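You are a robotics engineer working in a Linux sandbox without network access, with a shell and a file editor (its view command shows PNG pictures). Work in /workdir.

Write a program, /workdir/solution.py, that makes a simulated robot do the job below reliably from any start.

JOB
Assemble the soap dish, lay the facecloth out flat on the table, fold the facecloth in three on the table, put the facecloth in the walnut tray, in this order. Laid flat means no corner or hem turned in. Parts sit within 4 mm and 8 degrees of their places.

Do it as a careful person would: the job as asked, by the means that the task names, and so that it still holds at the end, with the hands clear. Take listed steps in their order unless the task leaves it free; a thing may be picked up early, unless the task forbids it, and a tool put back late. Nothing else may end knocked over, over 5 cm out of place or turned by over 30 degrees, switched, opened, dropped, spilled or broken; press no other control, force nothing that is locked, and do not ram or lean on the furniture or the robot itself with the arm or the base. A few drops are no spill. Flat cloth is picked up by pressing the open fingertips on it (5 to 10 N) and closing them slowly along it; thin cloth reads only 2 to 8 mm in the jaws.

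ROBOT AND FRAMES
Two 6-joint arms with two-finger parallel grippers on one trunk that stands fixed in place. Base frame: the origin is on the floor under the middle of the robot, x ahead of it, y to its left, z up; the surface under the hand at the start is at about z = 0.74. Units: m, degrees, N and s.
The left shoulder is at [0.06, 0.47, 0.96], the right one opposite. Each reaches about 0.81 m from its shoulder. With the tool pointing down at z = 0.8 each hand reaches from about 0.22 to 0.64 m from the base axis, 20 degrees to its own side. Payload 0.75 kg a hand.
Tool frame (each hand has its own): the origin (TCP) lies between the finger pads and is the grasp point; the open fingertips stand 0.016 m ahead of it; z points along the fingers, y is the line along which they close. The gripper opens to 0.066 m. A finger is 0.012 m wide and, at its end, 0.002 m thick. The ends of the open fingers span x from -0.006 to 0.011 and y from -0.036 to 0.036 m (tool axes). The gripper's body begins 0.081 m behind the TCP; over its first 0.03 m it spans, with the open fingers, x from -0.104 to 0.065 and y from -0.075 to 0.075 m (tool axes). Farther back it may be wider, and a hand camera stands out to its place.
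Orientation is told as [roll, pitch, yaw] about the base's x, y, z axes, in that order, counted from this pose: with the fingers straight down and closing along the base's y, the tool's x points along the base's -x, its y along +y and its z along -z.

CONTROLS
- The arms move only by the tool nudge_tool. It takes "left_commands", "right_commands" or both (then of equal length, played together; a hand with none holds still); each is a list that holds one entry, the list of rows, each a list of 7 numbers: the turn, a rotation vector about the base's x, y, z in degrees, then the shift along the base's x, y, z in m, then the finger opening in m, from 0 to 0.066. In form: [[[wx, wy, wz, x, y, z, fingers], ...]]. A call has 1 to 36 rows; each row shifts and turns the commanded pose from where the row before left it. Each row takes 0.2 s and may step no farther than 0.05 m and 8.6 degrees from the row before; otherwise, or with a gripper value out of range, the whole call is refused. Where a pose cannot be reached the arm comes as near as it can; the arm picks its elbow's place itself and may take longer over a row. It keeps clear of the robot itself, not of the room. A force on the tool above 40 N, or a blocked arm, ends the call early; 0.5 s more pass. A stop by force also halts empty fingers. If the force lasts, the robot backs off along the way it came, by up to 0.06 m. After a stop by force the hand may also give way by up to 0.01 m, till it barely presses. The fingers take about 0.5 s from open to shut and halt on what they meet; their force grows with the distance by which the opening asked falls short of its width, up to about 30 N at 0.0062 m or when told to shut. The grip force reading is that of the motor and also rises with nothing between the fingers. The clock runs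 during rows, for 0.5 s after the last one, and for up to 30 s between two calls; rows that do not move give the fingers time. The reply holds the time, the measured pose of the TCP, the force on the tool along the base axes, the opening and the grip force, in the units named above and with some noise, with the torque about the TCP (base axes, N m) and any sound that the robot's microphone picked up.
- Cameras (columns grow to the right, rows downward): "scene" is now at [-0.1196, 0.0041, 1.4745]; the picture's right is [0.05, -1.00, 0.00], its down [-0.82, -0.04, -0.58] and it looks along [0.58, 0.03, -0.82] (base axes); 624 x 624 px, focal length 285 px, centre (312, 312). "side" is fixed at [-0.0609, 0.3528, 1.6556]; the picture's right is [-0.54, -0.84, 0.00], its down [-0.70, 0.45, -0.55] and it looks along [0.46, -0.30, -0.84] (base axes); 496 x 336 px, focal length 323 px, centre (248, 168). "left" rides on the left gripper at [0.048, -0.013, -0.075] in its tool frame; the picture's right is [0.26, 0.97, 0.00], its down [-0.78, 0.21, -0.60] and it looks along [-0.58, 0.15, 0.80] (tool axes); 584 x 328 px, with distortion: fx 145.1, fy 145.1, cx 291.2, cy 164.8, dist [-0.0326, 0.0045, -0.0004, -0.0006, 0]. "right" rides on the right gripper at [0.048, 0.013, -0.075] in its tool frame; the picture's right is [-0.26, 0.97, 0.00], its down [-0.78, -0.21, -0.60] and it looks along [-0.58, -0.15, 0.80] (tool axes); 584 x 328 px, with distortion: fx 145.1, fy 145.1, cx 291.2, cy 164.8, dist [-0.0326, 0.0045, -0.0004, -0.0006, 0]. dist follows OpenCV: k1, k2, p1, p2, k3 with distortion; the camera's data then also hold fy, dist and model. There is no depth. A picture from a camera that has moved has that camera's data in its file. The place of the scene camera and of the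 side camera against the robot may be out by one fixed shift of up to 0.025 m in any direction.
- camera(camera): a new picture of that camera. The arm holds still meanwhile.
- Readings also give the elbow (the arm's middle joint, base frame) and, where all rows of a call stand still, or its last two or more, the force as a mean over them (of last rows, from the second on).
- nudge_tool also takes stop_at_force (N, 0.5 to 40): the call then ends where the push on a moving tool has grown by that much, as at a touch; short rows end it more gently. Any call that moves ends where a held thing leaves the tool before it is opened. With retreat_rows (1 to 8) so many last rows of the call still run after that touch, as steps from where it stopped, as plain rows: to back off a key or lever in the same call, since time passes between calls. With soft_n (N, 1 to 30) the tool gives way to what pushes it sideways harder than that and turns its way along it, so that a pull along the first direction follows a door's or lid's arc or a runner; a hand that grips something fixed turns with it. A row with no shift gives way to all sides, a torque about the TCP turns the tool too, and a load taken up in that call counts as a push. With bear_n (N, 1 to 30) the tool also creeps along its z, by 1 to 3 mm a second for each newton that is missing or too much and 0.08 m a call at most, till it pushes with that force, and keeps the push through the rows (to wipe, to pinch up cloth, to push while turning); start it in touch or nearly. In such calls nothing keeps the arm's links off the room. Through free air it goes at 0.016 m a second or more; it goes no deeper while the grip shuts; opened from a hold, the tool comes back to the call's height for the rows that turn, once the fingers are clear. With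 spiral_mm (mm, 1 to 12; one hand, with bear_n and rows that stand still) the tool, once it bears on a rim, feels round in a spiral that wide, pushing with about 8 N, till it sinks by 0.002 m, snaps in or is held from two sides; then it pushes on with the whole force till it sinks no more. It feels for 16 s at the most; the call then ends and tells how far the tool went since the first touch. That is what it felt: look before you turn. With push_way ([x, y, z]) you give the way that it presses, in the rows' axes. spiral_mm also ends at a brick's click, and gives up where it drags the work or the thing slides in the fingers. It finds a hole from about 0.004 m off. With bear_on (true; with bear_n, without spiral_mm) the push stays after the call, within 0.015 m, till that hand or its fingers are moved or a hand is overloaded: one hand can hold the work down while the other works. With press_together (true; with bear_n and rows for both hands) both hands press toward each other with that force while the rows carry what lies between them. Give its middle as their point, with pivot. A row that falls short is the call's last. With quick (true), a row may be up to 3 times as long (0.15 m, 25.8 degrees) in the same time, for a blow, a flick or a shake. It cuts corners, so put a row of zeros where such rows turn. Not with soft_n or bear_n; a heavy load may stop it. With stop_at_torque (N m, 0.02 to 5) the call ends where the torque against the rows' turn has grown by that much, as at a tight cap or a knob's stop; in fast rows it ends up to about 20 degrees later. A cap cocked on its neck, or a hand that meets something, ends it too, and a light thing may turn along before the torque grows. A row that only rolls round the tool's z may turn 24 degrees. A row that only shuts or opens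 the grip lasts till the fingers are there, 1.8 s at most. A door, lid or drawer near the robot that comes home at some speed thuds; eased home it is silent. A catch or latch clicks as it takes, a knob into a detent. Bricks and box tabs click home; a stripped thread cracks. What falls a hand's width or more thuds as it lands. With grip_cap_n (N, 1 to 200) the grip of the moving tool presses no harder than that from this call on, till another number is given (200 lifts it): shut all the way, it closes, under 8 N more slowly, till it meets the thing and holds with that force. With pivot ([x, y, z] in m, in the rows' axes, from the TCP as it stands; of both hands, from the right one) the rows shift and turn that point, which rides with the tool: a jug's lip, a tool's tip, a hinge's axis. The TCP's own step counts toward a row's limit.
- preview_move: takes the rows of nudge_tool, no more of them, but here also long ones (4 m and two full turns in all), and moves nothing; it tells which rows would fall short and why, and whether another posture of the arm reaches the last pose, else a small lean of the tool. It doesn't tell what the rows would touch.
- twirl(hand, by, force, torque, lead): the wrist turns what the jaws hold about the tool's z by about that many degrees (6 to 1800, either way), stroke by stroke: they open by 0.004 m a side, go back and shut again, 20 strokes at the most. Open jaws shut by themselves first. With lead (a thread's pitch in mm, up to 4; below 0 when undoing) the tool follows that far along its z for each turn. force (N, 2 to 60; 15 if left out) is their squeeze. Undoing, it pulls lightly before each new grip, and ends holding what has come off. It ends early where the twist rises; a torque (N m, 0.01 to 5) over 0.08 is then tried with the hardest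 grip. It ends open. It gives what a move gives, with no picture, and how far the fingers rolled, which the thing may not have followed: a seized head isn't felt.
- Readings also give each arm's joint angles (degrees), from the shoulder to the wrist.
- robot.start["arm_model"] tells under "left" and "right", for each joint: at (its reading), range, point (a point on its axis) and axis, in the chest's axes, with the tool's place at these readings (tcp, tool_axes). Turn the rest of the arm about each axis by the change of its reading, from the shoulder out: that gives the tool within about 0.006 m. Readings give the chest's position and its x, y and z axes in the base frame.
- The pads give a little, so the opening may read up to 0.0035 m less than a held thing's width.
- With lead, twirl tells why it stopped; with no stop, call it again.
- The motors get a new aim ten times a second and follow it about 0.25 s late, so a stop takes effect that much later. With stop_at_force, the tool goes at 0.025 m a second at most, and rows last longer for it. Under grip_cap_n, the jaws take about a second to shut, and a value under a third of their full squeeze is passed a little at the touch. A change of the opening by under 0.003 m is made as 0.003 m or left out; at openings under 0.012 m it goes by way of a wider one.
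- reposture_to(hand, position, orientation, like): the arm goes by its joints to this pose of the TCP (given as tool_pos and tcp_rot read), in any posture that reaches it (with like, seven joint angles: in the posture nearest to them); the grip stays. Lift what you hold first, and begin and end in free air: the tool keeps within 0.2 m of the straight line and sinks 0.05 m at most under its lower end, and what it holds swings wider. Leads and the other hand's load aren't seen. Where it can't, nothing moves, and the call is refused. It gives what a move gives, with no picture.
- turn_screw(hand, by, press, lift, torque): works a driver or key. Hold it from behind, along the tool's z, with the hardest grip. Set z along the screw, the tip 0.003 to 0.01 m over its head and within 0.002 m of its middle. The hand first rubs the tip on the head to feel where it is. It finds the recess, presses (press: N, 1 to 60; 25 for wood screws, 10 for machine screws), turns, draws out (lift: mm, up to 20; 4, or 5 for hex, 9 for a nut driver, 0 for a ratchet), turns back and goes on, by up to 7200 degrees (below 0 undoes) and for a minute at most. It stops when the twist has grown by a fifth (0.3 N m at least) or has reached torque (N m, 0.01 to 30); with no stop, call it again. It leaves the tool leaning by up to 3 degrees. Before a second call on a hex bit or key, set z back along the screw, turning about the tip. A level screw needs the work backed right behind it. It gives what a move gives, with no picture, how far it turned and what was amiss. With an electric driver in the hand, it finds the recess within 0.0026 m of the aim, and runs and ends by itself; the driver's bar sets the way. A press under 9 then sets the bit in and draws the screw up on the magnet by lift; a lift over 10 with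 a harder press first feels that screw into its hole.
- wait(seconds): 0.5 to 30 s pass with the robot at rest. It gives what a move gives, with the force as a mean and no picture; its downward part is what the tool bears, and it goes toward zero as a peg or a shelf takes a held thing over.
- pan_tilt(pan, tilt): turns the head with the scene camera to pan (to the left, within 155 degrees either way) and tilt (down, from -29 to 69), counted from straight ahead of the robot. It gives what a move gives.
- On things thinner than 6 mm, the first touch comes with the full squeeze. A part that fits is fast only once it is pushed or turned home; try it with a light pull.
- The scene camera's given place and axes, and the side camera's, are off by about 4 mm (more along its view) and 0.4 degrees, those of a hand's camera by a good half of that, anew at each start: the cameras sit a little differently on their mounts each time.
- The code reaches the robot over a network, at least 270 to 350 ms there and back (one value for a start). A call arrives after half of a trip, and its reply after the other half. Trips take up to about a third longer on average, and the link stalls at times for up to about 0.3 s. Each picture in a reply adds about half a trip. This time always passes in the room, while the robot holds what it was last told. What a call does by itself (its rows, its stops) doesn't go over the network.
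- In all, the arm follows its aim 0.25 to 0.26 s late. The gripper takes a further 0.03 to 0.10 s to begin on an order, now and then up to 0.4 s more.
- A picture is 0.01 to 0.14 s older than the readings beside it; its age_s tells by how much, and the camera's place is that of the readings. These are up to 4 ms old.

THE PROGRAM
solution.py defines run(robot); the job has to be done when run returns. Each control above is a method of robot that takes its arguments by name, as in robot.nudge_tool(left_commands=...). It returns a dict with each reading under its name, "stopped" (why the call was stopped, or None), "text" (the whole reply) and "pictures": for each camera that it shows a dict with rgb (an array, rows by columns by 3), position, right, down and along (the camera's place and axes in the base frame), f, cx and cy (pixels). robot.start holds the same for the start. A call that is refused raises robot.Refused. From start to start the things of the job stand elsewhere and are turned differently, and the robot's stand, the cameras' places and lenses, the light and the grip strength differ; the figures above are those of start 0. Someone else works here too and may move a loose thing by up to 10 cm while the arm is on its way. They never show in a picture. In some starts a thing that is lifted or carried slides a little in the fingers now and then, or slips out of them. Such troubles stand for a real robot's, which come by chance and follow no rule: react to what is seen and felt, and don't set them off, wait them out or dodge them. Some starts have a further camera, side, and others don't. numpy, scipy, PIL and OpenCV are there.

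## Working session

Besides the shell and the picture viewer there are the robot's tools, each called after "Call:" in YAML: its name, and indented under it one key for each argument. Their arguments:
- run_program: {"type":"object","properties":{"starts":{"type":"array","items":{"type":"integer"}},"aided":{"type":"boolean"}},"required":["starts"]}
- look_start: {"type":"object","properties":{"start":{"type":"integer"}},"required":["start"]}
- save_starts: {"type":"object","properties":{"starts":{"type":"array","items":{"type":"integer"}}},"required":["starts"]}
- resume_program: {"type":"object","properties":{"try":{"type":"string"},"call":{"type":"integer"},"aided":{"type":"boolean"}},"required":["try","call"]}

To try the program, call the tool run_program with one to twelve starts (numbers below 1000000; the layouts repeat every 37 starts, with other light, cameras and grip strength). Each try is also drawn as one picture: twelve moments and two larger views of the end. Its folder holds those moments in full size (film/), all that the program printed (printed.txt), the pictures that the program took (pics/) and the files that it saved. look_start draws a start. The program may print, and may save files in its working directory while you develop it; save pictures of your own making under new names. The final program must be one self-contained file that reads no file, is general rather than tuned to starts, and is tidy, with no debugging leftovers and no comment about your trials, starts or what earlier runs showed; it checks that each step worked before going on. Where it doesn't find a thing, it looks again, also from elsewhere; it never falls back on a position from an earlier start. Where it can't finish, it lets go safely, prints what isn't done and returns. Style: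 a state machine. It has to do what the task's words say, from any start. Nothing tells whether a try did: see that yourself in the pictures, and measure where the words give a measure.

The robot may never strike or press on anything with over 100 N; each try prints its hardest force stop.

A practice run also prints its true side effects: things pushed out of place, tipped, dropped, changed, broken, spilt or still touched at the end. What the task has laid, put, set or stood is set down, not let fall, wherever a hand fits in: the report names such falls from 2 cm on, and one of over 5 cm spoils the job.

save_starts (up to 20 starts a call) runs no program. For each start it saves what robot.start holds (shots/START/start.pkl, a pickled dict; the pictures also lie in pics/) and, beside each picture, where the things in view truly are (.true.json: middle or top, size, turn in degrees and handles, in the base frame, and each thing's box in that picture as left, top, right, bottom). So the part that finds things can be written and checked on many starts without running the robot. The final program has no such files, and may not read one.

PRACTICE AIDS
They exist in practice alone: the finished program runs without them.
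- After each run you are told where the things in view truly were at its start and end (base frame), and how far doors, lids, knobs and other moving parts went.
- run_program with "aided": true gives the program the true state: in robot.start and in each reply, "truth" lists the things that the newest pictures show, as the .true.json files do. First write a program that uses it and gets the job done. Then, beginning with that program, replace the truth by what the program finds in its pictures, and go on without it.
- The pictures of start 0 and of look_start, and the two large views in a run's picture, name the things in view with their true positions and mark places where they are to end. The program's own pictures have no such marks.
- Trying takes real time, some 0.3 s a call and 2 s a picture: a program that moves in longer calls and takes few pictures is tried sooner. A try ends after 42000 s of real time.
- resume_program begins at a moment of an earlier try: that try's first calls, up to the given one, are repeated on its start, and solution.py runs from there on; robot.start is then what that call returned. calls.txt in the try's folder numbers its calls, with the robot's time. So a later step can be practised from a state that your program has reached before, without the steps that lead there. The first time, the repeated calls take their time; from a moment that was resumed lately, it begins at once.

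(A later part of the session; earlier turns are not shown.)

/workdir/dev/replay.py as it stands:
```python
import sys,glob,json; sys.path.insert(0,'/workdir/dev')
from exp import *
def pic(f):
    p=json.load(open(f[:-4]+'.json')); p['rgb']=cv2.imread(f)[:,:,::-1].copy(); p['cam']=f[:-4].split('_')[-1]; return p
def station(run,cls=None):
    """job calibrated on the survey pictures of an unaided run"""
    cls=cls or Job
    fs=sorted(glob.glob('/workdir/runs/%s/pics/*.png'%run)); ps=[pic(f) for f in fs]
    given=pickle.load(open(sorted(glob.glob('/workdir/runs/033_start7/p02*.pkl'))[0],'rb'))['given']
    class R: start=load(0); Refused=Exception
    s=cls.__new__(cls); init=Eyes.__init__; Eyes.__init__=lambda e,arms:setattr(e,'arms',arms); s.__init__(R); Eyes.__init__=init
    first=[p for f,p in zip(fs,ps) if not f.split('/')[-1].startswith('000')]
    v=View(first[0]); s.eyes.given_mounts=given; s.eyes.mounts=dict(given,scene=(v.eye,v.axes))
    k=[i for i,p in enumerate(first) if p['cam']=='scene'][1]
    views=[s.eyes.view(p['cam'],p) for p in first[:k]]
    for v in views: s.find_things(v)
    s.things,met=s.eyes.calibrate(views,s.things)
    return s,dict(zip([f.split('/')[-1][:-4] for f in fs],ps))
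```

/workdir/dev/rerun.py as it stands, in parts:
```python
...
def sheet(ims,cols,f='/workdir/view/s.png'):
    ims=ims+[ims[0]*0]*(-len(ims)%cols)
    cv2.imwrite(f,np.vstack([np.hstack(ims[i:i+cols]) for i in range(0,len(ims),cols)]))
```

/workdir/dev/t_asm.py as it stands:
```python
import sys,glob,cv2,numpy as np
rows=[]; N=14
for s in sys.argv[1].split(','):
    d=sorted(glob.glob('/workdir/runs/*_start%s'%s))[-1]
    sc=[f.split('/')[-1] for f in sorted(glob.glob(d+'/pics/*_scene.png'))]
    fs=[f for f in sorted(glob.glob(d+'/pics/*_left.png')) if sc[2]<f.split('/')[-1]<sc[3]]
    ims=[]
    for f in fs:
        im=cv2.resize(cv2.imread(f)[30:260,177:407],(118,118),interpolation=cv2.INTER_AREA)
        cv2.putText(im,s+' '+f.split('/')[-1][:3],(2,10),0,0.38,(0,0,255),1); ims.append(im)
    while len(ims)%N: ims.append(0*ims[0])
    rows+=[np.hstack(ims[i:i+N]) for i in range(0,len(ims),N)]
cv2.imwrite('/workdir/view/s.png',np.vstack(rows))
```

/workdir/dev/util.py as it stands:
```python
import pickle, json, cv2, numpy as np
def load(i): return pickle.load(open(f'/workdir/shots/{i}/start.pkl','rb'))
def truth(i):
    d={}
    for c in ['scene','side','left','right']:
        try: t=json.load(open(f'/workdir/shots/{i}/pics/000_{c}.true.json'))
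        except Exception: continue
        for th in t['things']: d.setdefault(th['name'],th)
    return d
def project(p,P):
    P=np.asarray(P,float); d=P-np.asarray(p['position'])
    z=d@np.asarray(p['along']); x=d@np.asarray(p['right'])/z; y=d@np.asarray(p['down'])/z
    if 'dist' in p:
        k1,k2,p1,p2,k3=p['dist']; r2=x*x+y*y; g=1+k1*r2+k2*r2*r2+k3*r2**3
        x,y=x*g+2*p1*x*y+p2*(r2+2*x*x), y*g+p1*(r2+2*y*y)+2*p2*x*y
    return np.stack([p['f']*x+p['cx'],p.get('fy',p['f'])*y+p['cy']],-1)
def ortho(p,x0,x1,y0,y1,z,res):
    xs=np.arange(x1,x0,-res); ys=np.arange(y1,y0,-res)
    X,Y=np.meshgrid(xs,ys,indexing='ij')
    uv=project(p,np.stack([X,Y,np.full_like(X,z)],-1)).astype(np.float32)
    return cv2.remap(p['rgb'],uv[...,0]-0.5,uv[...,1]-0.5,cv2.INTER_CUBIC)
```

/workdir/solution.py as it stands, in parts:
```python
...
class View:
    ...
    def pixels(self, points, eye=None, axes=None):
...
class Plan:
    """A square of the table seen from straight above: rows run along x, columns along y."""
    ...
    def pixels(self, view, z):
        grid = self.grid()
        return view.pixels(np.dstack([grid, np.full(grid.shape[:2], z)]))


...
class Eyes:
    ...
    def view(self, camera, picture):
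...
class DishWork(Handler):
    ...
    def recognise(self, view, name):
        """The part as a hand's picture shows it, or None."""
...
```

```bash
cd /workdir && cat > dev/t_645.py <<'E'
import sys,glob,cv2,numpy as np
run=sys.argv[1]; lo,hi=int(sys.argv[2]),int(sys.argv[3]); N=int(sys.argv[4]) if len(sys.argv)>4 else 6
fs=sorted(glob.glob('/workdir/runs/%s/pics/*_left.png'%run))[lo:hi]
ims=[]; W=1560//N
for f in fs:
    im=cv2.resize(cv2.imread(f)[20:280,162:422],(W,W),interpolation=cv2.INTER_CUBIC)
    cv2.putText(im,f.split('/')[-1][:3],(2,14),0,0.5,(0,0,255),1); ims.append(im)
while len(ims)%N: ims.append(0*ims[0])
cv2.imwrite('/workdir/view/s.png',np.vstack([np.hstack(ims[i:i+N]) for i in range(0,len(ims),N)]))
E
python3 dev/t_645.py 076_start645 4 34; ls runs/076_start645/pics/*.png | xargs -n1 basename | tr '\n' ' '; grep -n -i "stop\|force" runs/076_start645/calls.txt | head; cat dev/exp.py
```

```text
000_left.png 000_right.png 000_scene.png 000_side.png 003_scene.png 006_left.png 007_right.png 009_left.png 010_right.png 013_left.png 016_right.png 019_scene.png 023_left.png 026_left.png 030_left.png 038_left.png 046_left.png 049_left.png 052_left.png 056_left.png 060_left.png 064_left.png 071_left.png 075_left.png 078_left.png 082_left.png 085_left.png 089_left.png 095_left.png 098_left.png 102_left.png 111_left.png 114_left.png 118_left.png 121_left.png 125_left.png 134_left.png 137_left.png 141_left.png 144_left.png 147_left.png 156_left.png 160_left.png 163_left.png 166_left.png 175_left.png 179_left.png 182_left.png 185_left.png 194_left.png 197_left.png 201_left.png 204_left.png 213_left.png 216_left.png 219_left.png 222_left.png 226_left.png 229_left.png 238_left.png 241_left.png 243_left.png 247_left.png 249_scene.png 252_left.png 254_scene.png 256_left.png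 259_right.png 261_left.png 265_left.png 267_left.png 270_left.png 273_left.png 275_left.png 279_left.png 282_left.png 284_scene.png 287_left.png 289_scene.png 291_left.png 294_right.png 296_left.png 300_left.png 303_left.png 306_left.png 309_left.png 311_left.png 315_left.png 317_scene.png 320_left.png 322_scene.png 324_left.png 327_right.png 329_left.png 332_left.png 336_left.png 338_left.png 341_left.png 343_scene.png 346_left.png 348_scene.png 350_left.png 352_right.png 355_left.png 358_left.png 361_left.png 363_left.png 367_left.png 369_scene.png 372_left.png 374_scene.png 376_left.png 378_right.png 381_left.png 384_left.png 387_left.png 390_left.png 392_left.png 395_left.png 398_left.png 401_scene.png 404_left.png import sys,os,time; sys.path.insert(0,'/workdir/dev')
from i_job import *
from dbg import *
from util import load
def start_no(): return int(os.getcwd().split('start')[-1].split('_')[0])
def begin(robot,cls=Station,fresh=False):
    """station with calibration, from the cache where there is one"""
    d=Dbg(robot); n=start_no(); f='/workdir/cal/%d.pkl'%n
    if os.path.exists(f) and not fresh:
        c=pickle.load(open(f,'rb'))
        real=d.start
        d.start=dict(real); d.start['pictures']=c['pictures']
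        s=cls(d); s.arms.offsets=c['offsets']; s.arms.friction=c['friction']; s.eyes.mounts=c['mounts']; s.eyes.given_mounts=c['given']; s.things=c['things']
    else:
        s=cls(d); print('survey',Station.survey(s) or Station.survey(s),list(s.things))
        pickle.dump(dict(pictures={k:robot.start['pictures'][k] for k in MOUNT_SPREAD},offsets=s.arms.offsets,friction=s.arms.friction,mounts=s.eyes.mounts,given=s.eyes.given_mounts,things=s.things),open(f,'wb'))
    d.extra=lambda:dict(mounts=s.eyes.mounts,given=s.eyes.given_mounts,offsets=s.arms.offsets,things=dict(s.things))
    return d,s
def view_of(p):
    """calibrated view from a saved picture"""
    class A: offsets=p['offsets']
    e=Eyes.__new__(Eyes); e.arms=A; e.mounts=p['mounts']; e.given_mounts=p['given']
    return e.view(p['cam'],p)
import contextlib, traceback
SUMMARY=[]
def note(*a):
    print(*a); SUMMARY.append(' '.join(map(str,a)))
def quiet(f):
    def run(robot):
        with open('log.txt','w') as fh, contextlib.redirect_stdout(fh):
            try: f(robot)
            except Exception: note(traceback.format_exc()[-900:])
        print(*SUMMARY,sep='\n')
    return run

NAMES=dict(dish='china soap dish',rack='bamboo soap rack',soap='pink rose soap')
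class DevJob(Job):
    def run(self,state='explore'):
        d=self.arms.robot
        while state!='finished':
            self.visits[state]+=1
            if self.visits[state]>self.MOST_VISITS[state]: raise GiveUp(state)
            d.tag=state; self.info=''; print('==',state,'pic',d.n,'call',d.calls,'t',self.arms.reply['t'])
            n=d.n; self.acts=''; nxt=getattr(self,state)()
            note('%s p%d c%d %s%s'%(state,n,d.calls,self.info,self.acts)); state=nxt
    def look_at_cloth(self,z=CLOTH_TOP):
        o=super().look_at_cloth(z); d=self.arms.robot; c=d.truth.get('facecloth',{})
        if o is not None:
            r=o.rectangle(0); _,l,w=o.strip()
            self.info='open %s a%.2f '%(c.get('lies_open'),o.area/.0896)+(str((sides(r)*1000).round().astype(int))+' d%.1f'%max(t.doubt() for t in r) if r and o.area>.04 else 'box %.3f %.3f fill %.2f'%(l,w,o.area/l/w))
            if d.tag=='check': self.info+=' in %.3f'%self.things['walnut tray'].distance(o.points).max()
            print('  ',self.info,c.get('own_corners'))
        return o
    def spread(self,p): self.acts+=' spread'; return super().spread(p)
    def drag(self,h,*a): self.acts+=' drag '+h; return super().drag(h,*a)
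    def hang_out(self,h): self.acts+=' hang '+h; return super().hang_out(h)
    def grab(self,o): self.acts+=' grab'; return super().grab(o)
    def put(self,n): self.acts+=' put '+n; return super().put(n)
    def take_off_soap(self): self.acts+=' soap off'; return super().take_off_soap()
    def pinch(self,t):
        ok=super().pinch(t)
        if not ok: self.acts+=' NOPINCH'
        return ok
    def carry(self,p,**k):
        ok=super().carry(p,**k)
        if not ok: self.acts+=' LOST'
        return ok
    def track(self,v,n):
        ok=super().track(v,n)
        if ok: self.acts+=' MOVED '+n
        return ok
def resume(robot,run,cls=None):
    """job with the knowledge that an earlier run had at its last picture before this moment"""
    import glob
    cls=cls or DevJob
    d=Dbg(robot); s=cls.__new__(cls)
    ps=[pickle.load(open(f,'rb')) for f in sorted(glob.glob('/workdir/runs/%s_start%d/p*.pkl'%(run,start_no())))]
    ps=[p for p in ps if p['reading']['t']<=robot.start['t']+1e-3] or ps[:1]; p=ps[-1]
    init=Eyes.__init__; Eyes.__init__=lambda e,arms:setattr(e,'arms',arms)
    s.__init__(d); Eyes.__init__=init
    s.eyes.mounts=p['mounts']; s.eyes.given_mounts=p['given']; s.arms.offsets=p['offsets']; s.arms.friction=p['friction']; s.things=p['things']
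    d.truth=dict(p['truth'])
    d.extra=lambda:dict(mounts=s.eyes.mounts,given=s.eyes.given_mounts,offsets=s.arms.offsets,things=dict(s.things),friction=s.arms.friction)
    return d,s
```

View /workdir/view/s.png

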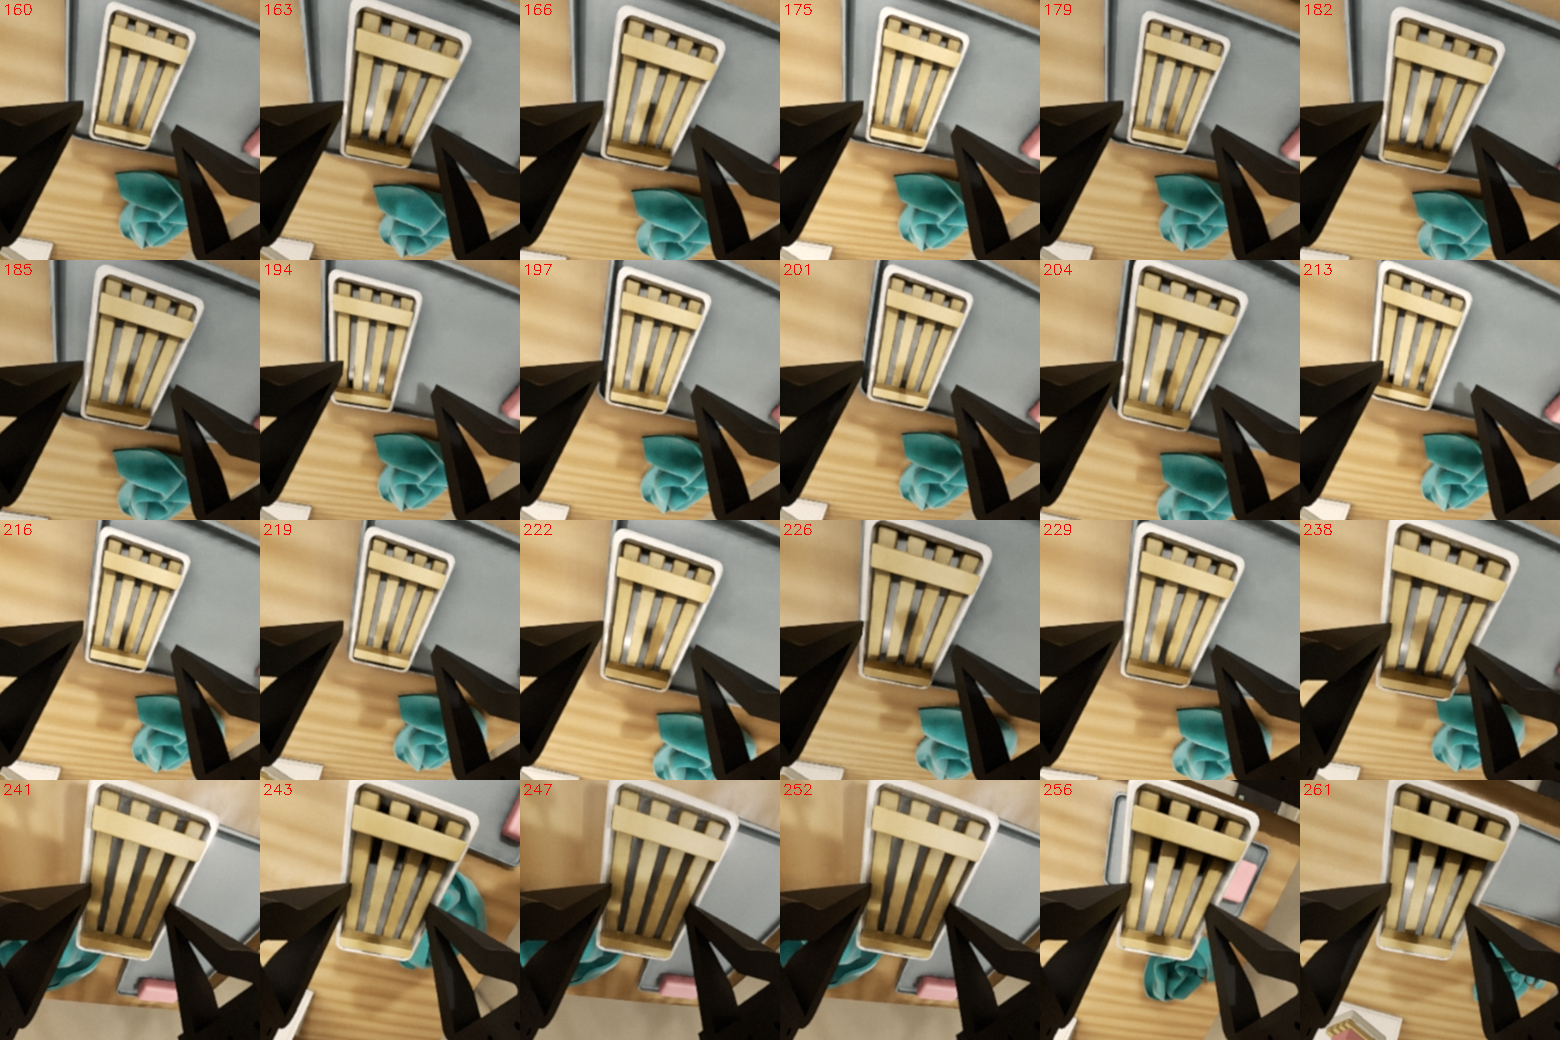

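```bash
cd /workdir && md5sum solution.py && python3 dev/t_645.py 076_start645 34 58 && cp view/s.png view/s2.png && sed -n 20,46p runs/076_start645/calls.txt | tr '\n' ';'; echo; sed -n 150,215p runs/076_start645/calls.txt | tr '\n' ';'
```

```text
c9077f8a84e53720e391e6f0a8857338  solution.py
20 54.2 s camera;21 55.8 s nudge_tool;22 57.1 s wait;23 57.4 s camera;24 59.6 s nudge_tool;25 60.9 s wait;26 62.8 s nudge_tool;27 64.2 s nudge_tool;28 65.6 s wait;29 65.9 s camera;30 68.8 s nudge_tool;31 70.1 s wait;32 72.2 s nudge_tool;33 73.6 s nudge_tool;34 74.8 s nudge_tool;35 76.1 s wait;36 76.5 s camera;37 79.0 s nudge_tool;38 79.3 s camera;39 82.4 s nudge_tool;40 83.8 s wait;41 84.1 s camera;42 85.9 s nudge_tool;43 87.2 s wait;44 87.5 s camera;45 89.3 s nudge_tool;46 90.7 s wait;
150 227.6 s camera;151 229.9 s nudge_tool;152 231.1 s wait;153 231.5 s camera;154 233.3 s nudge_tool;155 234.7 s wait;156 235.0 s camera;157 238.0 s nudge_tool;158 239.3 s wait;159 240.6 s nudge_tool;160 242.3 s nudge_tool;161 243.7 s nudge_tool;162 244.8 s nudge_tool;163 246.1 s wait;164 246.4 s camera;165 248.6 s nudge_tool;166 249.9 s wait;167 250.2 s camera;168 252.0 s nudge_tool;169 253.4 s wait;170 253.7 s camera;171 255.9 s nudge_tool;172 257.2 s wait;173 257.5 s camera;174 260.4 s nudge_tool;175 261.7 s wait;176 262.8 s nudge_tool;177 265.0 s nudge_tool;178 266.4 s nudge_tool;179 267.4 s nudge_tool;180 268.7 s wait;181 269.1 s camera;182 271.3 s nudge_tool;183 272.6 s wait;184 272.9 s camera;185 274.8 s nudge_tool;186 276.1 s wait;187 276.4 s camera;188 278.6 s nudge_tool;189 280.0 s wait;190 280.3 s camera;191 282.1 s nudge_tool;192 283.4 s wait;193 283.7 s camera;194 285.5 s nudge_tool;195 286.9 s wait;196 287.2 s camera;197 290.0 s nudge_tool;198 291.3 s wait;199 292.9 s nudge_tool;200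 300.4 s nudge_tool;201 301.8 s nudge_tool;202 302.9 s nudge_tool;203 304.2 s wait;204 304.5 s camera;205 309.6 s nudge_tool;206 310.9 s wait;207 311.3 s camera;208 315.9 s nudge_tool;209 316.2 s camera;210 322.2 s nudge_tool;211 323.5 s wait;212 323.8 s camera;213 329.1 s nudge_tool;214 329.4 s camera;215 336.4 s nudge_tool;
```

View /workdir/view/s2.png

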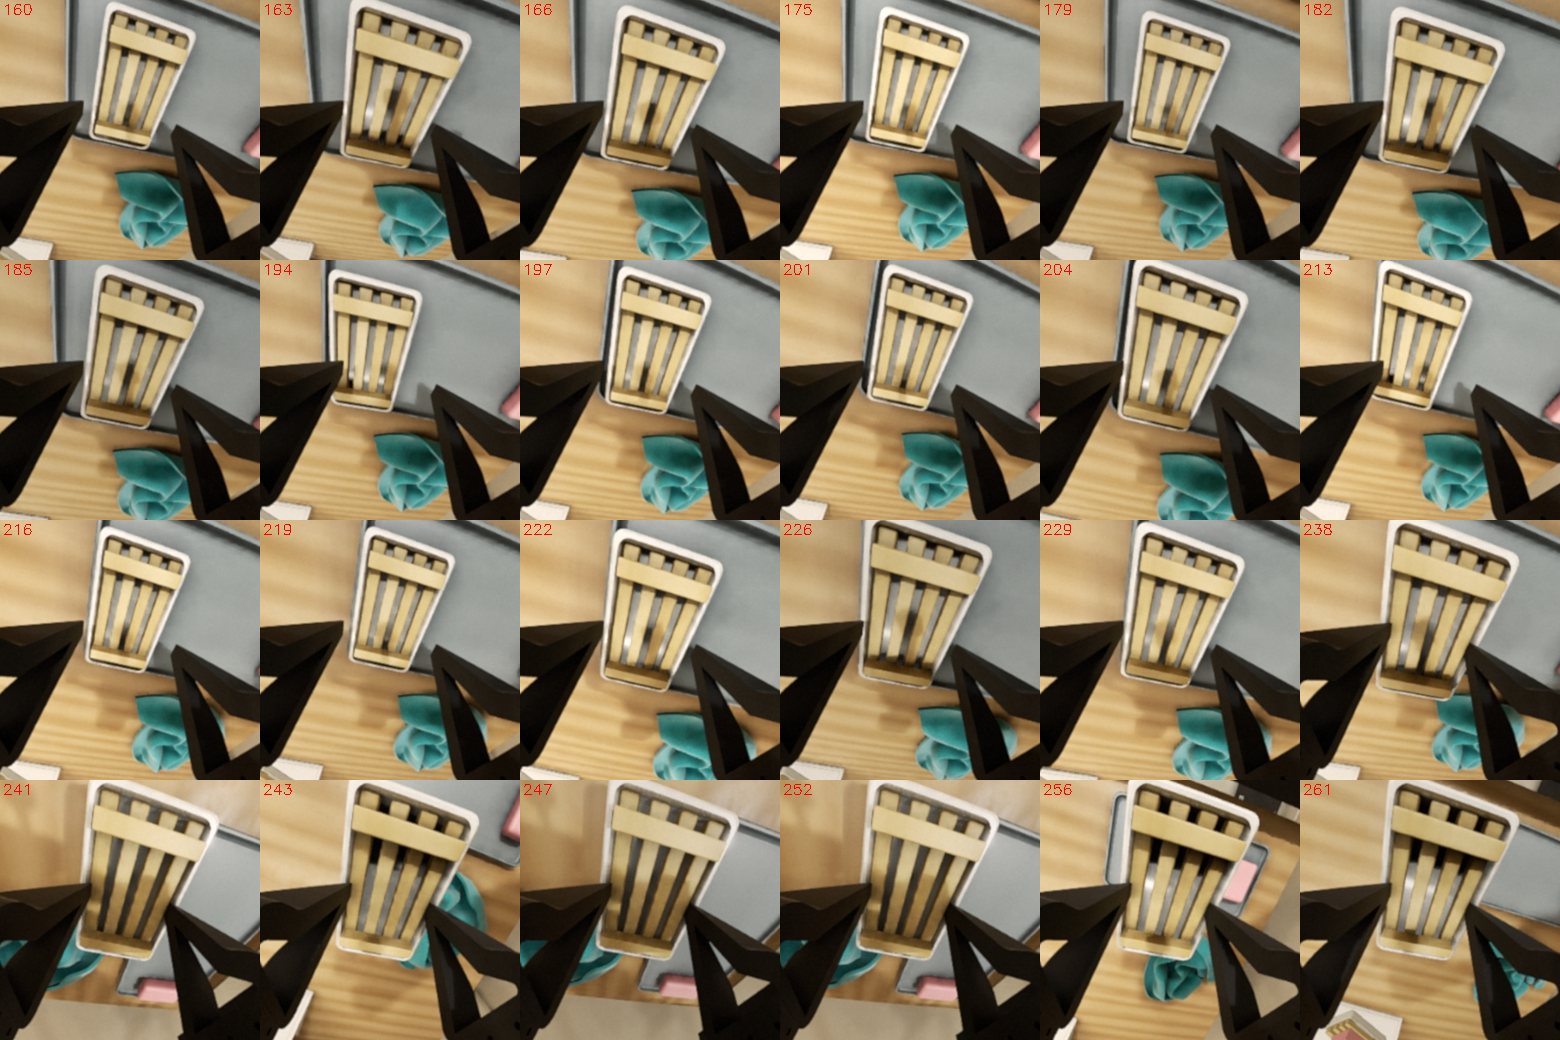

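```bash
cd /workdir && cat dev/f_handle.py
```

```text
from e_base import *  # JOIN

# ---------------------------------------------------------------- taking hold

PAD = np.array([0.0044, 0.0, FINGERTIP])    # the middle between the fingertips, in the tool's axes
DECK_FRONT, DECK_TOP = 0.195, 0.83
RIM = 0.008
PINCH_OUTSIDE = 0.007                       # how far beside the cloth the outer finger is set down
CORNERS = np.array([[-1, 1], [1, 1], [1, -1], [-1, -1]]) / 2      # near left, far left, far right, near right
FULL_REACH = 0.71                           # farther from its shoulder than this, a wrist comes straight and may flip


def hand_points(opening):
    """Points that the fingertips sweep as they shut, and on the outside of the fingers and the gripper's body."""
    rings = [((-0.002, 0.011), y, FINGERTIP) for y in np.linspace(0, opening / 2 + 0.003, 5)]
    rings += [((-0.005, 0.011), opening / 2 + 0.009, 0.006), ((-0.008, 0.012), opening / 2 + 0.016, -0.004),
              ((-0.011, 0.013), opening / 2 + 0.02, -0.011), ((-0.015, 0.015), opening / 2 + 0.028, -0.025),
              ((0.04, 0.065), 0.03, -0.07), ((-0.04, 0.04), 0.075, -0.081), ((-0.104, 0.065), 0.04, -0.081)]
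    return np.array([(x, sign * y, z) for xs, y, z in rings for x in xs for sign in (1, -1)])


def yaw_of(tool):
    """The yaw that the tool would have if it were set upright by the shortest way."""
    return heading(-(turn(lean_of(tool) * unit(np.cross(tool[:, 2], -UP))) @ tool)[:, 0])


def pinch_opening(tip):
    return 0.054 if tip.thickness else 0.04


def tips_at(hand, place, yaw):
    """The pose that brings the fingertips to a place, or as near to it as the arm reaches."""
    outward = at(place - SHOULDER[hand], 0)
    place = place - max(np.linalg.norm(outward) - FULL_REACH, 0) * unit(outward)
    tool = reaching(hand, place + FINGERTIP * UP, yaw)
    return place - tool @ PAD, tool


class Handler(Station):
    """Knows where a hand fits, and pinches, carries and lets go of cloth."""
    unseen = np.zeros(2)        # the last tip that a hand's camera didn't show
    cramped = np.zeros(2)       # the last tip that, seen from close by, left the fingers no room
    misses = 0                  # pinches in a row that took nothing

    def room(self, places):
        """How far places on the table are from the nearest tray."""
        return np.minimum(*(self.things[name].distance(places) for name in TRAYS))

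    def leaflet_room(self, places):
        if not len(self.leaflet):
            return np.full(np.shape(places)[:-1], 1.0)
        return spatial.cKDTree(self.leaflet).query(np.asarray(places)[..., :2])[0]

    def fits(self, position, tool, opening, but=(), margin=0.004):
        """Whether a hand in this pose is clear of the deck, the leaflet, the trays and what is on the grey one."""
        points = position + hand_points(opening) @ tool.T
        height = points[:, 2] - TABLE
        blocked = (points[:, 0] < DECK_FRONT) & (points[:, 2] < DECK_TOP)
        blocked |= self.leaflet_room(points) < 0.02 - 0.1 * height
        for name in self.things.keys() - but:
            thing = self.things[name]
            distance = thing.distance(points)
            over = distance < 0.003 if name != "walnut tray" else np.abs(distance + RIM / 2) < RIM / 2 + 0.003
            blocked |= over & (points[:, 2] < thing.top[2] + margin)
        return not blocked.any()

    def floor(self, place):
        return TRAY_FLOOR if self.things["walnut tray"].distance(place) < 0 else TABLE

    def pinch_pose(self, hand, tip):
        """The best pose for pinching up a tip, one finger on the cloth and one beside it: (cost, pose or None)."""
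        if np.linalg.norm(tip.place - self.cramped) < 0.005:
            return np.inf, None
        opening = pinch_opening(tip)
        spot = tip.place + (opening / 2 - PINCH_OUTSIDE) * way(tip.inward)
        spot = at(spot, self.floor(spot) + 0.003 + tip.thickness / 2)
        slant = turn(np.degrees(np.arcsin(tip.thickness / opening)) * at(way(tip.inward - 90), 0))
        outward = heading(spot - SHOULDER[hand])
        skews = (0,) if tip.thickness else (0, 15, -15, 30, -30, 45, -45)
        for cost, skew, lean in sorted(((k / 30) ** 2 + (n / 30) ** 2, k, n) for k in skews for n in range(0, 49, 4)):
            yaw = wrap(tip.inward - 90 + skew, 180)
            tool = slant @ pointing(yaw, lean, outward + wrap(yaw - outward, 180))
            position = spot - tool @ PAD
            if reachable(hand, position, tool) and self.fits(position, tool, opening):
                return cost, (position, tool)
        return np.inf, None

    def choose_place(self, width=SHORT):
        """The corners of a free place on the table for the flat cloth, where the hands reach them best."""
        own = CORNERS * [LONG + SHORT - width, width]
        rim = np.vstack([np.linspace(own[i - 1], own[i], 15, endpoint=False) for i in (1, 2, 3, 0)])
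        centres = Plan((0.44, -0.06), 0.16, 0.005).grid().reshape(-1, 1, 2)
        shoulders = np.array([SHOULDER[h][:2] for h in ("left", "left", "right", "right")])
        best = (np.inf, None)
        for yaw in range(-21, 40, 3):
            places = centres + rim @ rot_z(yaw)[:2, :2].T
            corners = places[:, ::15]
            room = np.minimum(self.room(places), self.things["walnut tray"].distance(places) - 0.015).min(1)
            reach = np.linalg.norm(corners - shoulders, axis=2).max(1)
            cost = reach + 4 * np.maximum(reach - 0.66, 0) - 2 * np.minimum(room, 0.04) - 6 * np.minimum(room, 0.02)
            cost += 10 * np.maximum(0.26 - corners[..., 0].min(1), 0) + 3 * np.maximum(corners[..., 0].max(1) - 0.63, 0)
            cost += 3 * np.maximum(0.11 - self.leaflet_room(corners[:, 1:3]).min(1), 0)
            if cost.min() < best[0]:
                best = (cost.min(), corners[cost.argmin()])
        return best[1]

    def tips(self, hand):
        position, tool = self.arms.pose(hand)
        return position + tool @ PAD

    def holds(self, hand):
        return self.arms.width(hand) > 0.0012

    def seen_from_hand(self, hand, tip):
        """Where the hand's camera shows a tip of the cloth, or None if it has gone."""
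        outline = find_cloth(self.eyes.look(hand), self.floor(tip.place) + 0.003 + tip.thickness)
        if outline is None:
            return None
        alike = [t.place for t in outline.tips() if not tip.thickness]
        for places, within in ((alike, 0.025), (outline.points if tip.doubt() > 2 else [], 0.015 + tip.thickness)):
            seen = min(places, key=lambda place: np.linalg.norm(place - tip.place), default=None)
            if seen is not None and np.linalg.norm(seen - tip.place) < within:
                return seen
        return None

    def pinch(self, tips):
        """Pinches up a tip of the cloth with each of these hands, if it is still there; whether all hold it."""
        self.misses += 1
        poses = {h: self.pinch_pose(h, tip)[1] for h, tip in tips.items()}
        opening = max(map(pinch_opening, tips.values()))
        if None in poses.values():
            return False
        if not self.travel({h: (p + 0.07 * UP, tool) for h, (p, tool) in poses.items()}, jaw=opening):
            return False
        for hand, tip in tips.items():
            seen = self.seen_from_hand(hand, tip)
            print("      seen", hand, None if seen is None else (seen - tip.place).round(3))  # DEV
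            if seen is not None:
                poses[hand] = (poses[hand][0] + at(seen - tip.place, 0), poses[hand][1])
            elif np.linalg.norm(tip.place - self.unseen) > 0.01:
                self.unseen = tip.place
                return False
            if not self.fits(*poses[hand], opening):
                print("      no room", hand)  # DEV
                poses[hand] = self.pinch_pose(hand, tip.moved_to(tip.place if seen is None else seen))[1]
                if poses[hand] is None:
                    self.cramped = tip.place
                    return False
        self.arms.go({h: (p + 0.03 * UP, tool) for h, (p, tool) in poses.items()}, step=0.02)
        self.arms.go({h: (p + 0.006 * UP, tool) for h, (p, tool) in poses.items()}, step=0.012)
        print("      off", *[(self.arms.position(h) - poses[h][0]).round(3) for h in poses], [round(lean_of(t)) for _, t in poses.values()])  # DEV
        return self.press_and_close(tips, opening)

    def press_and_close(self, hands, opening):
        self.arms.jaws(hands, opening, 5, bear_n=7)
        closing = [[0.0] * 6 + [w] for w in np.r_[np.arange(opening - 0.005, 0.013, -0.005), 0.0, 0.0]]
        if not self.arms.send(dict.fromkeys(hands, closing), bear_n=7):
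            self.arms.jaws(hands, 0.0, 2)
        print("      held", [self.arms.width(h) for h in hands])  # DEV
        if not all(map(self.holds, hands)):
            return False
        self.misses = 0
        return True

    def carry(self, paths, **options):
        """paths: for each hand a list of (place of the fingertips, yaw). Whether all hands still hold the cloth.

        After a stop, hands that still hold it go on to the paths' ends."""
        paths = {h: [tips_at(h, *stop) for stop in path] for h, path in paths.items()}
        for _ in range(3):
            if self.arms.follow(paths, **options) or not any(map(self.holds, paths)):
                break
            print("      cut short:", self.arms.reply["stopped"], [l for l in self.arms.reply["text"].split("\n") if "reach" in l])  # DEV
            paths = {h: path[-1:] for h, path in paths.items()}
        print("      carried", self.arms.reply["stopped"], [self.arms.width(h) for h in paths], *[(self.arms.position(h) - paths[h][-1][0]).round(3) for h in paths])  # DEV
        return all(map(self.holds, paths))

    def let_go(self, hands, opening=0.03):
        self.arms.jaws(hands, opening, 2)
        self.arms.go({h: (self.arms.position(h) + max(TABLE + 0.1 - self.tips(h)[2], 0.0) * UP, self.arms.tool(h))
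                      for h in hands}, step=0.015)
```

```bash
cd /workdir && grep -rl "lost:" runs/*/log.txt runs/*/printed.txt 2>/dev/null | while read f; do echo "$f: $(grep -c 'lost:' $f)"; grep -B2 -A4 "lost:" $f | cut -c1-170 | head -14; done | head -150; ls runs | wc -l
```

```text
runs/030_start8/log.txt: 1
      rack [269.  250.3 746.1] yaw -4.9 tilt 0.1 quality 0.99
      off [-1.7  0.9 -2.1]
      lost: None 0.0
      dish [260.9 150.5 745.3] yaw -4.9 tilt 0.1 quality 1.00
True ['rack', 'soap'] 34.1 rack [11. 99.  1.] 1.0 0 seen [10.1 97.   0.7] | soap [ 15. 188.   3.] 0.0 0 seen [ 15.7 188.8   0.7]
      rack [271.6 249.6 746.3] yaw -4.8 tilt 0.1 quality 1.00
      rack [271.4 249.7 746.2] yaw -4.6 tilt 0.1 quality 0.99
runs/044_start80/log.txt: 1
      soap [292.8 291.3 745. ] yaw -51.2 tilt 0.0 quality 1.00
      off [-0.8  0.5 -0.4]
      lost: None 0.0
assemble p17 c62  put soap
== assemble pic 20 call 62 t 116.9
      rack [289.6 101.9 752.6] yaw -6.8 tilt 0.0 quality 1.00
       [(np.float64(0.97), np.float64(0.8)), (np.float64(0.95), np.float64(0.9)), (np.float64(0.97), np.float64(-3.4))] 1.1
runs/063_start270/log.txt: 1
      grips soap True 0.0452 tips [287.3 430.  757. ] [0.4, 0.4, 7.3] 
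      grips soap False 0.0 tips [290.5 428.3 799.7] [-3.4, 1.3, 1.4] 
      lost: None 0.0
assemble p17 c62  put soap
== assemble pic 20 call 62 t 110.8
      rack [294.1 239.8 752.8] yaw 2.4 tilt 0.1 quality 1.00
      dish round rack [294.9 240.4 746. ] yaw 2.4 quality 1.00
runs/029_start18/printed.txt: 1
      soap [265.2  61.1 773.2] yaw 7.8 tilt 2.2 quality 0.90
      off [-0.3 -1.7 -1.8]
      lost: None 0.0
      soap [267.8  56.  771.9] yaw 7.8 tilt 0.0 quality 0.94
      rack [266.5  60.2 751.9] yaw 7.2 tilt 0.0 quality 0.98
      dish [267.1  60.5 746.1] yaw 7.4 tilt 0.0 quality 0.91
True ['soap'] 186.9 rack true [ 0. -1.  7.] -1.0 0 seen [-0.5 -0.3  5.8] | soap true [ 1. -5. 30.] 0.0 0 seen [ 0.8 -4.6 25.8]
282
```

```bash
cd /workdir && python3 - <<'E'
import glob,re
# count pictures of the left hand between the 2nd and 3rd scene picture (assembly) per whole unaided run
import collections
out=[]
for d in sorted(glob.glob('runs/0[3-7]*_start*')):
    fs=[f.split('/')[-1] for f in sorted(glob.glob(d+'/pics/*.png'))]
    sc=[f for f in fs if 'scene' in f]
    if len(sc)<4: continue
    n=len([f for f in fs if sc[2]<f<sc[3] and 'left' in f])
    out.append((d.split('/')[-1],n))
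print(len(out)); print(collections.Counter(n for _,n in out).most_common())
print([o for o in out if o[1]>24])
E
cat dev/x_drop.py dev/x_res.py dev/x_full.py dev/t_mess.py; cat start0/pics/000_scene.true.json 2>/dev/null | head -60; ls shots | head -50 | tr '\n' ' '
```

```text
194
[(18, 99), (22, 17), (0, 14), (23, 14), (1, 10), (21, 9), (19, 5), (27, 5), (26, 4), (20, 3), (24, 2), (31, 2), (25, 2), (28, 2), (40, 1), (2, 1), (46, 1), (30, 1), (45, 1), (51, 1)]
[('044_start74', 40), ('044_start76', 31), ('045_start103', 27), ('045_start99', 31), ('060_start245', 25), ('061_start256', 26), ('062_start270', 27), ('064_start323', 28), ('064_start331', 28), ('065_start409', 26), ('065_start416', 26), ('065_start420', 46), ('065_start421', 25), ('070_start409', 27), ('074_start618', 30), ('075_start629', 26), ('076_start636', 27), ('076_start638', 45), ('076_start645', 51), ('076_start647', 27)]
import sys; sys.path.insert(0,'/workdir/dev')
from exp import *
WHEN={127:('over',0),125:('lay',3),124:('half',0),121:('rise',0),120:('lay',2),118:('lay',5),110:('over',0),109:('half',0)}
class Drop(DevJob):
    dropped=False
    def carry(self,paths,**k):
        if not self.dropped and list(paths)==['right'] and self.arms.robot.tag=='put_away':
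            how,n=WHEN[start_no()]; path=paths['right']; cut=None
            if how=='rise' and len(path)==3: cut=path[:2]
            if how=='half' and len(path)==2: cut=path[:1]
            if how=='over' and len(path)==2: cut=path
            if how=='lay' and len(path)==6: cut=path[:n]
            if cut:
                self.dropped=True; super().carry({'right':cut},**k); self.arms.jaws(['right'],0.03,1); self.arms.wait(0.5); self.arms.jaws(['right'],0.0,2); self.acts+=' DROP'
                return False
        return super().carry(paths,**k)
@quiet
def run(robot):
    d,s=resume(robot,'046',Drop)
    s.assembled=True; s.share_open=1.0
    s.run('put_away')
import sys; sys.path.insert(0,'/workdir/dev')
from exp import *
@quiet
def run(robot):
    d,s=resume(robot,'046')
    s.doubtful=np.array([[0.26,0.14],[0.26,-0.14]])
    for k in range(5):
        d.tag='flatten'; s.acts=s.info=''; n=d.n
        lf=s.lies_flat; fl=[]
        def lies(o):
            fl.append(o.flaw(s.corners) if s.corners else -1); return False
        s.lies_flat=lies
        s.flatten(); s.lies_flat=lf
        note('p%d'%n,s.info,'flaw %.2f'%fl[0],s.acts)
import sys; sys.path.insert(0,'/workdir/dev')
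from exp import *
@quiet
def run(robot):
    d=Dbg(robot); s=DevJob(d)
    d.extra=lambda:dict(mounts=s.eyes.mounts,given=s.eyes.given_mounts,offsets=s.arms.offsets,things=dict(s.things),friction=s.arms.friction)
    s.run()
from rerun import *
s,P=station('065_start409')
v=s.eyes.view('left',P['097_left'])
rack=Thing('rack',[0.2839,0.2313,0.7635],rot_z(1)); dish=Thing('dish',[0.2813,0.2365,0.7457],rot_z(2.1))
s.things.update(rack=rack,dish=dish)
r=s.recognise(v,'rack')
ims=[]
for k in (0,1,-1):
    q,t=match(v,Thing('rack',r.foot+k*0.016*r.axes[:,1],r.axes),LYING_ANYHOW); print(k,round(q,2),(t.foot*1000).round(1),round(t.tilt,1))
    q,t=match(v,t,LYING_ANYHOW); print(k,round(q,2),(t.foot*1000).round(1),round(t.tilt,1))
    ims.append(draw(v,[(t,(255,0,0))],2)[:560,220:900])
    if k==-1: s.things['rack']=t
bare=v.without(s.things['rack'])
l,g=search(v,'dish',0.746,dish.foot,0.12); print('search',l,g.foot,g.yaw,match(bare,g,LYING_FLAT)[0])
l,g2=search(bare,'dish',0.746,dish.foot,0.12); print('search bare',l,g2.foot,g2.yaw,match(bare,g2,LYING_FLAT)[0])
q,t=match(bare,dish,LYING_FLAT); print('known',q,t.foot,bare.in_sight(t))
ims.append(draw(v,[(t,(0,0,255)),(g,(0,255,0)),(g2,(255,0,255))],2)[:560,220:900])
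sheet(ims,2)
0 1 10 11 12 13 14 15 16 17 18 19 2 20 21 22 23 24 25 26 27 28 29 3 30 31 32 33 34 35 36 37 38 39 4 409 420 5 6 7 8 9 
```

```bash
cd /workdir && python3 dev/t_asm.py 638,636,647 && cp view/s.png view/s3.png; cat dev/t_final.py | head -30
```

```text
"""rows: runs; columns: the last five scene pictures seen from straight above (flat, one fold, two folds, [carried], in tray)"""
import sys,glob,json,cv2,numpy as np
sys.path.insert(0,'/workdir/dev')
import importlib.util
sp=importlib.util.spec_from_file_location('S','/tmp/s.py'); S=importlib.util.module_from_spec(sp); sp.loader.exec_module(S)
def pic(f):
    p=json.load(open(f[:-4]+'.json')); p['rgb']=cv2.imread(f)[:,:,::-1].copy(); return p
ds=[d for r in sys.argv[1].split(',') for d in sorted(glob.glob('/workdir/runs/%s*'%r))]
lo,hi=(int(sys.argv[2]),int(sys.argv[3])) if len(sys.argv)>3 else (0,6)
cols=[]
for d in ds[lo:hi]:
    fs=sorted(glob.glob(d+'/pics/*_scene.png'))
    col=[]
    for f in [fs[-5],fs[-4],fs[-3],fs[-1]]:
        v=S.View(pic(f)); o=S.find_cloth(v)
        c=o.points.mean(0); plan=S.Plan(c,0.21,0.0016)
        im=cv2.remap(v.rgb,*np.moveaxis(np.float32(plan.pixels(v,0.745)),-1,0),cv2.INTER_CUBIC)[::-1,::-1]
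        im=np.uint8(np.clip(im*1.15,0,255)).copy()
        r=o.rectangle(0)
        t=d.split('start')[-1]+' '+f.split('/')[-1][:3]+' %d%%'%(100*o.area/(.32*.28))
        cv2.putText(im,t,(3,12),0,0.42,(255,0,0),1)
        if r: cv2.putText(im,' '.join('%d'%(1000*s) for s in S.sides(r)),(3,258),0,0.42,(255,0,0),1)
        col.append(im)
    cols.append(np.vstack(col))
cv2.imwrite('/workdir/view/s.png',np.hstack(cols)[:,:,::-1])
```

View /workdir/view/s3.png

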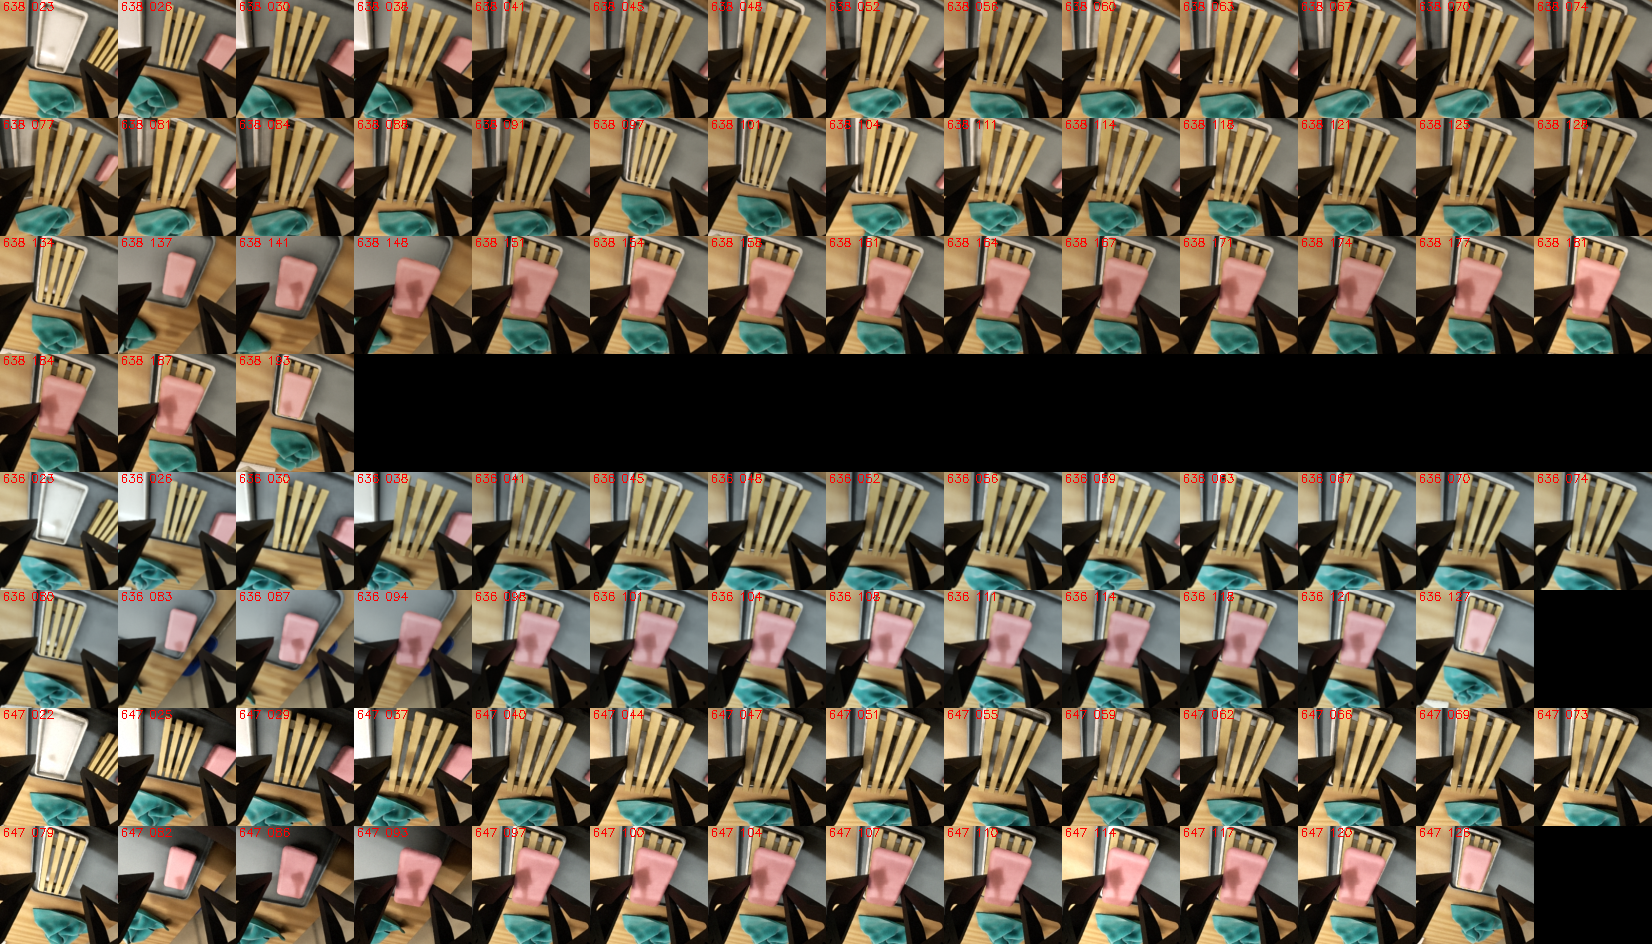

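```bash
cd /workdir && cp solution.py dev/v76.py.txt && mkdir -p dev/v76 && cp dev/[a-i]_*.py dev/v76/ && cat > dev/t_over.py <<'E'
from rerun import *
s,P=station('076_start645')
print({n:((t.foot*1000).round(1),round(t.yaw,1)) for n,t in s.things.items()})
ims=[]
for k in ('026','056','060','064'):
    v=s.eyes.view('left',P[k+'_left'])
    r=s.recognise(v,'rack')
    if r: s.things['rack']=r
    row=[]
    for z in (0.746+0.006,0.746+0.0203):
        plan=Plan(s.things['rack'].foot,0.075,0.0004,s.things['rack'].yaw)
        im=cv2.remap(v.rgb,*np.moveaxis(np.float32(plan.pixels(v,z)),-1,0),cv2.INTER_CUBIC)[::-1,::-1,::-1]
        im=np.uint8(np.clip(im,0,255)).copy()
        for g in range(13,376,25): cv2.line(im,(0,g),(8,g),(0,0,255)); cv2.line(im,(g,0),(g,8),(0,0,255))
        row.append(im)
    ims.append(np.vstack(row))
sheet(ims,4)
E
cd dev && python3 t_over.py
```

```text
{'soap': (array([317. , 397.5, 746. ]), -1.5), 'dish': (array([309.8, 208.2, 746. ]), -1.9), 'rack': (array([313.4, 308.1, 746. ]), -2.1), 'grey tray': (array([313. , 295.9, 740. ]), -1.9), 'walnut tray': (array([ 420.5, -366.2,  740. ]), 6.9)}
      rack [313.  308.  746.4] yaw -2.1 tilt 0.1 quality 0.97
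      rack [313.8 331.1 733.8] yaw -1.7 tilt 1.0 quality 0.78
      rack [314.  331.2 734.7] yaw -1.9 tilt 2.3 quality 0.77
      rack [314.9 330.7 736.6] yaw -1.8 tilt 4.4 quality 0.72
```

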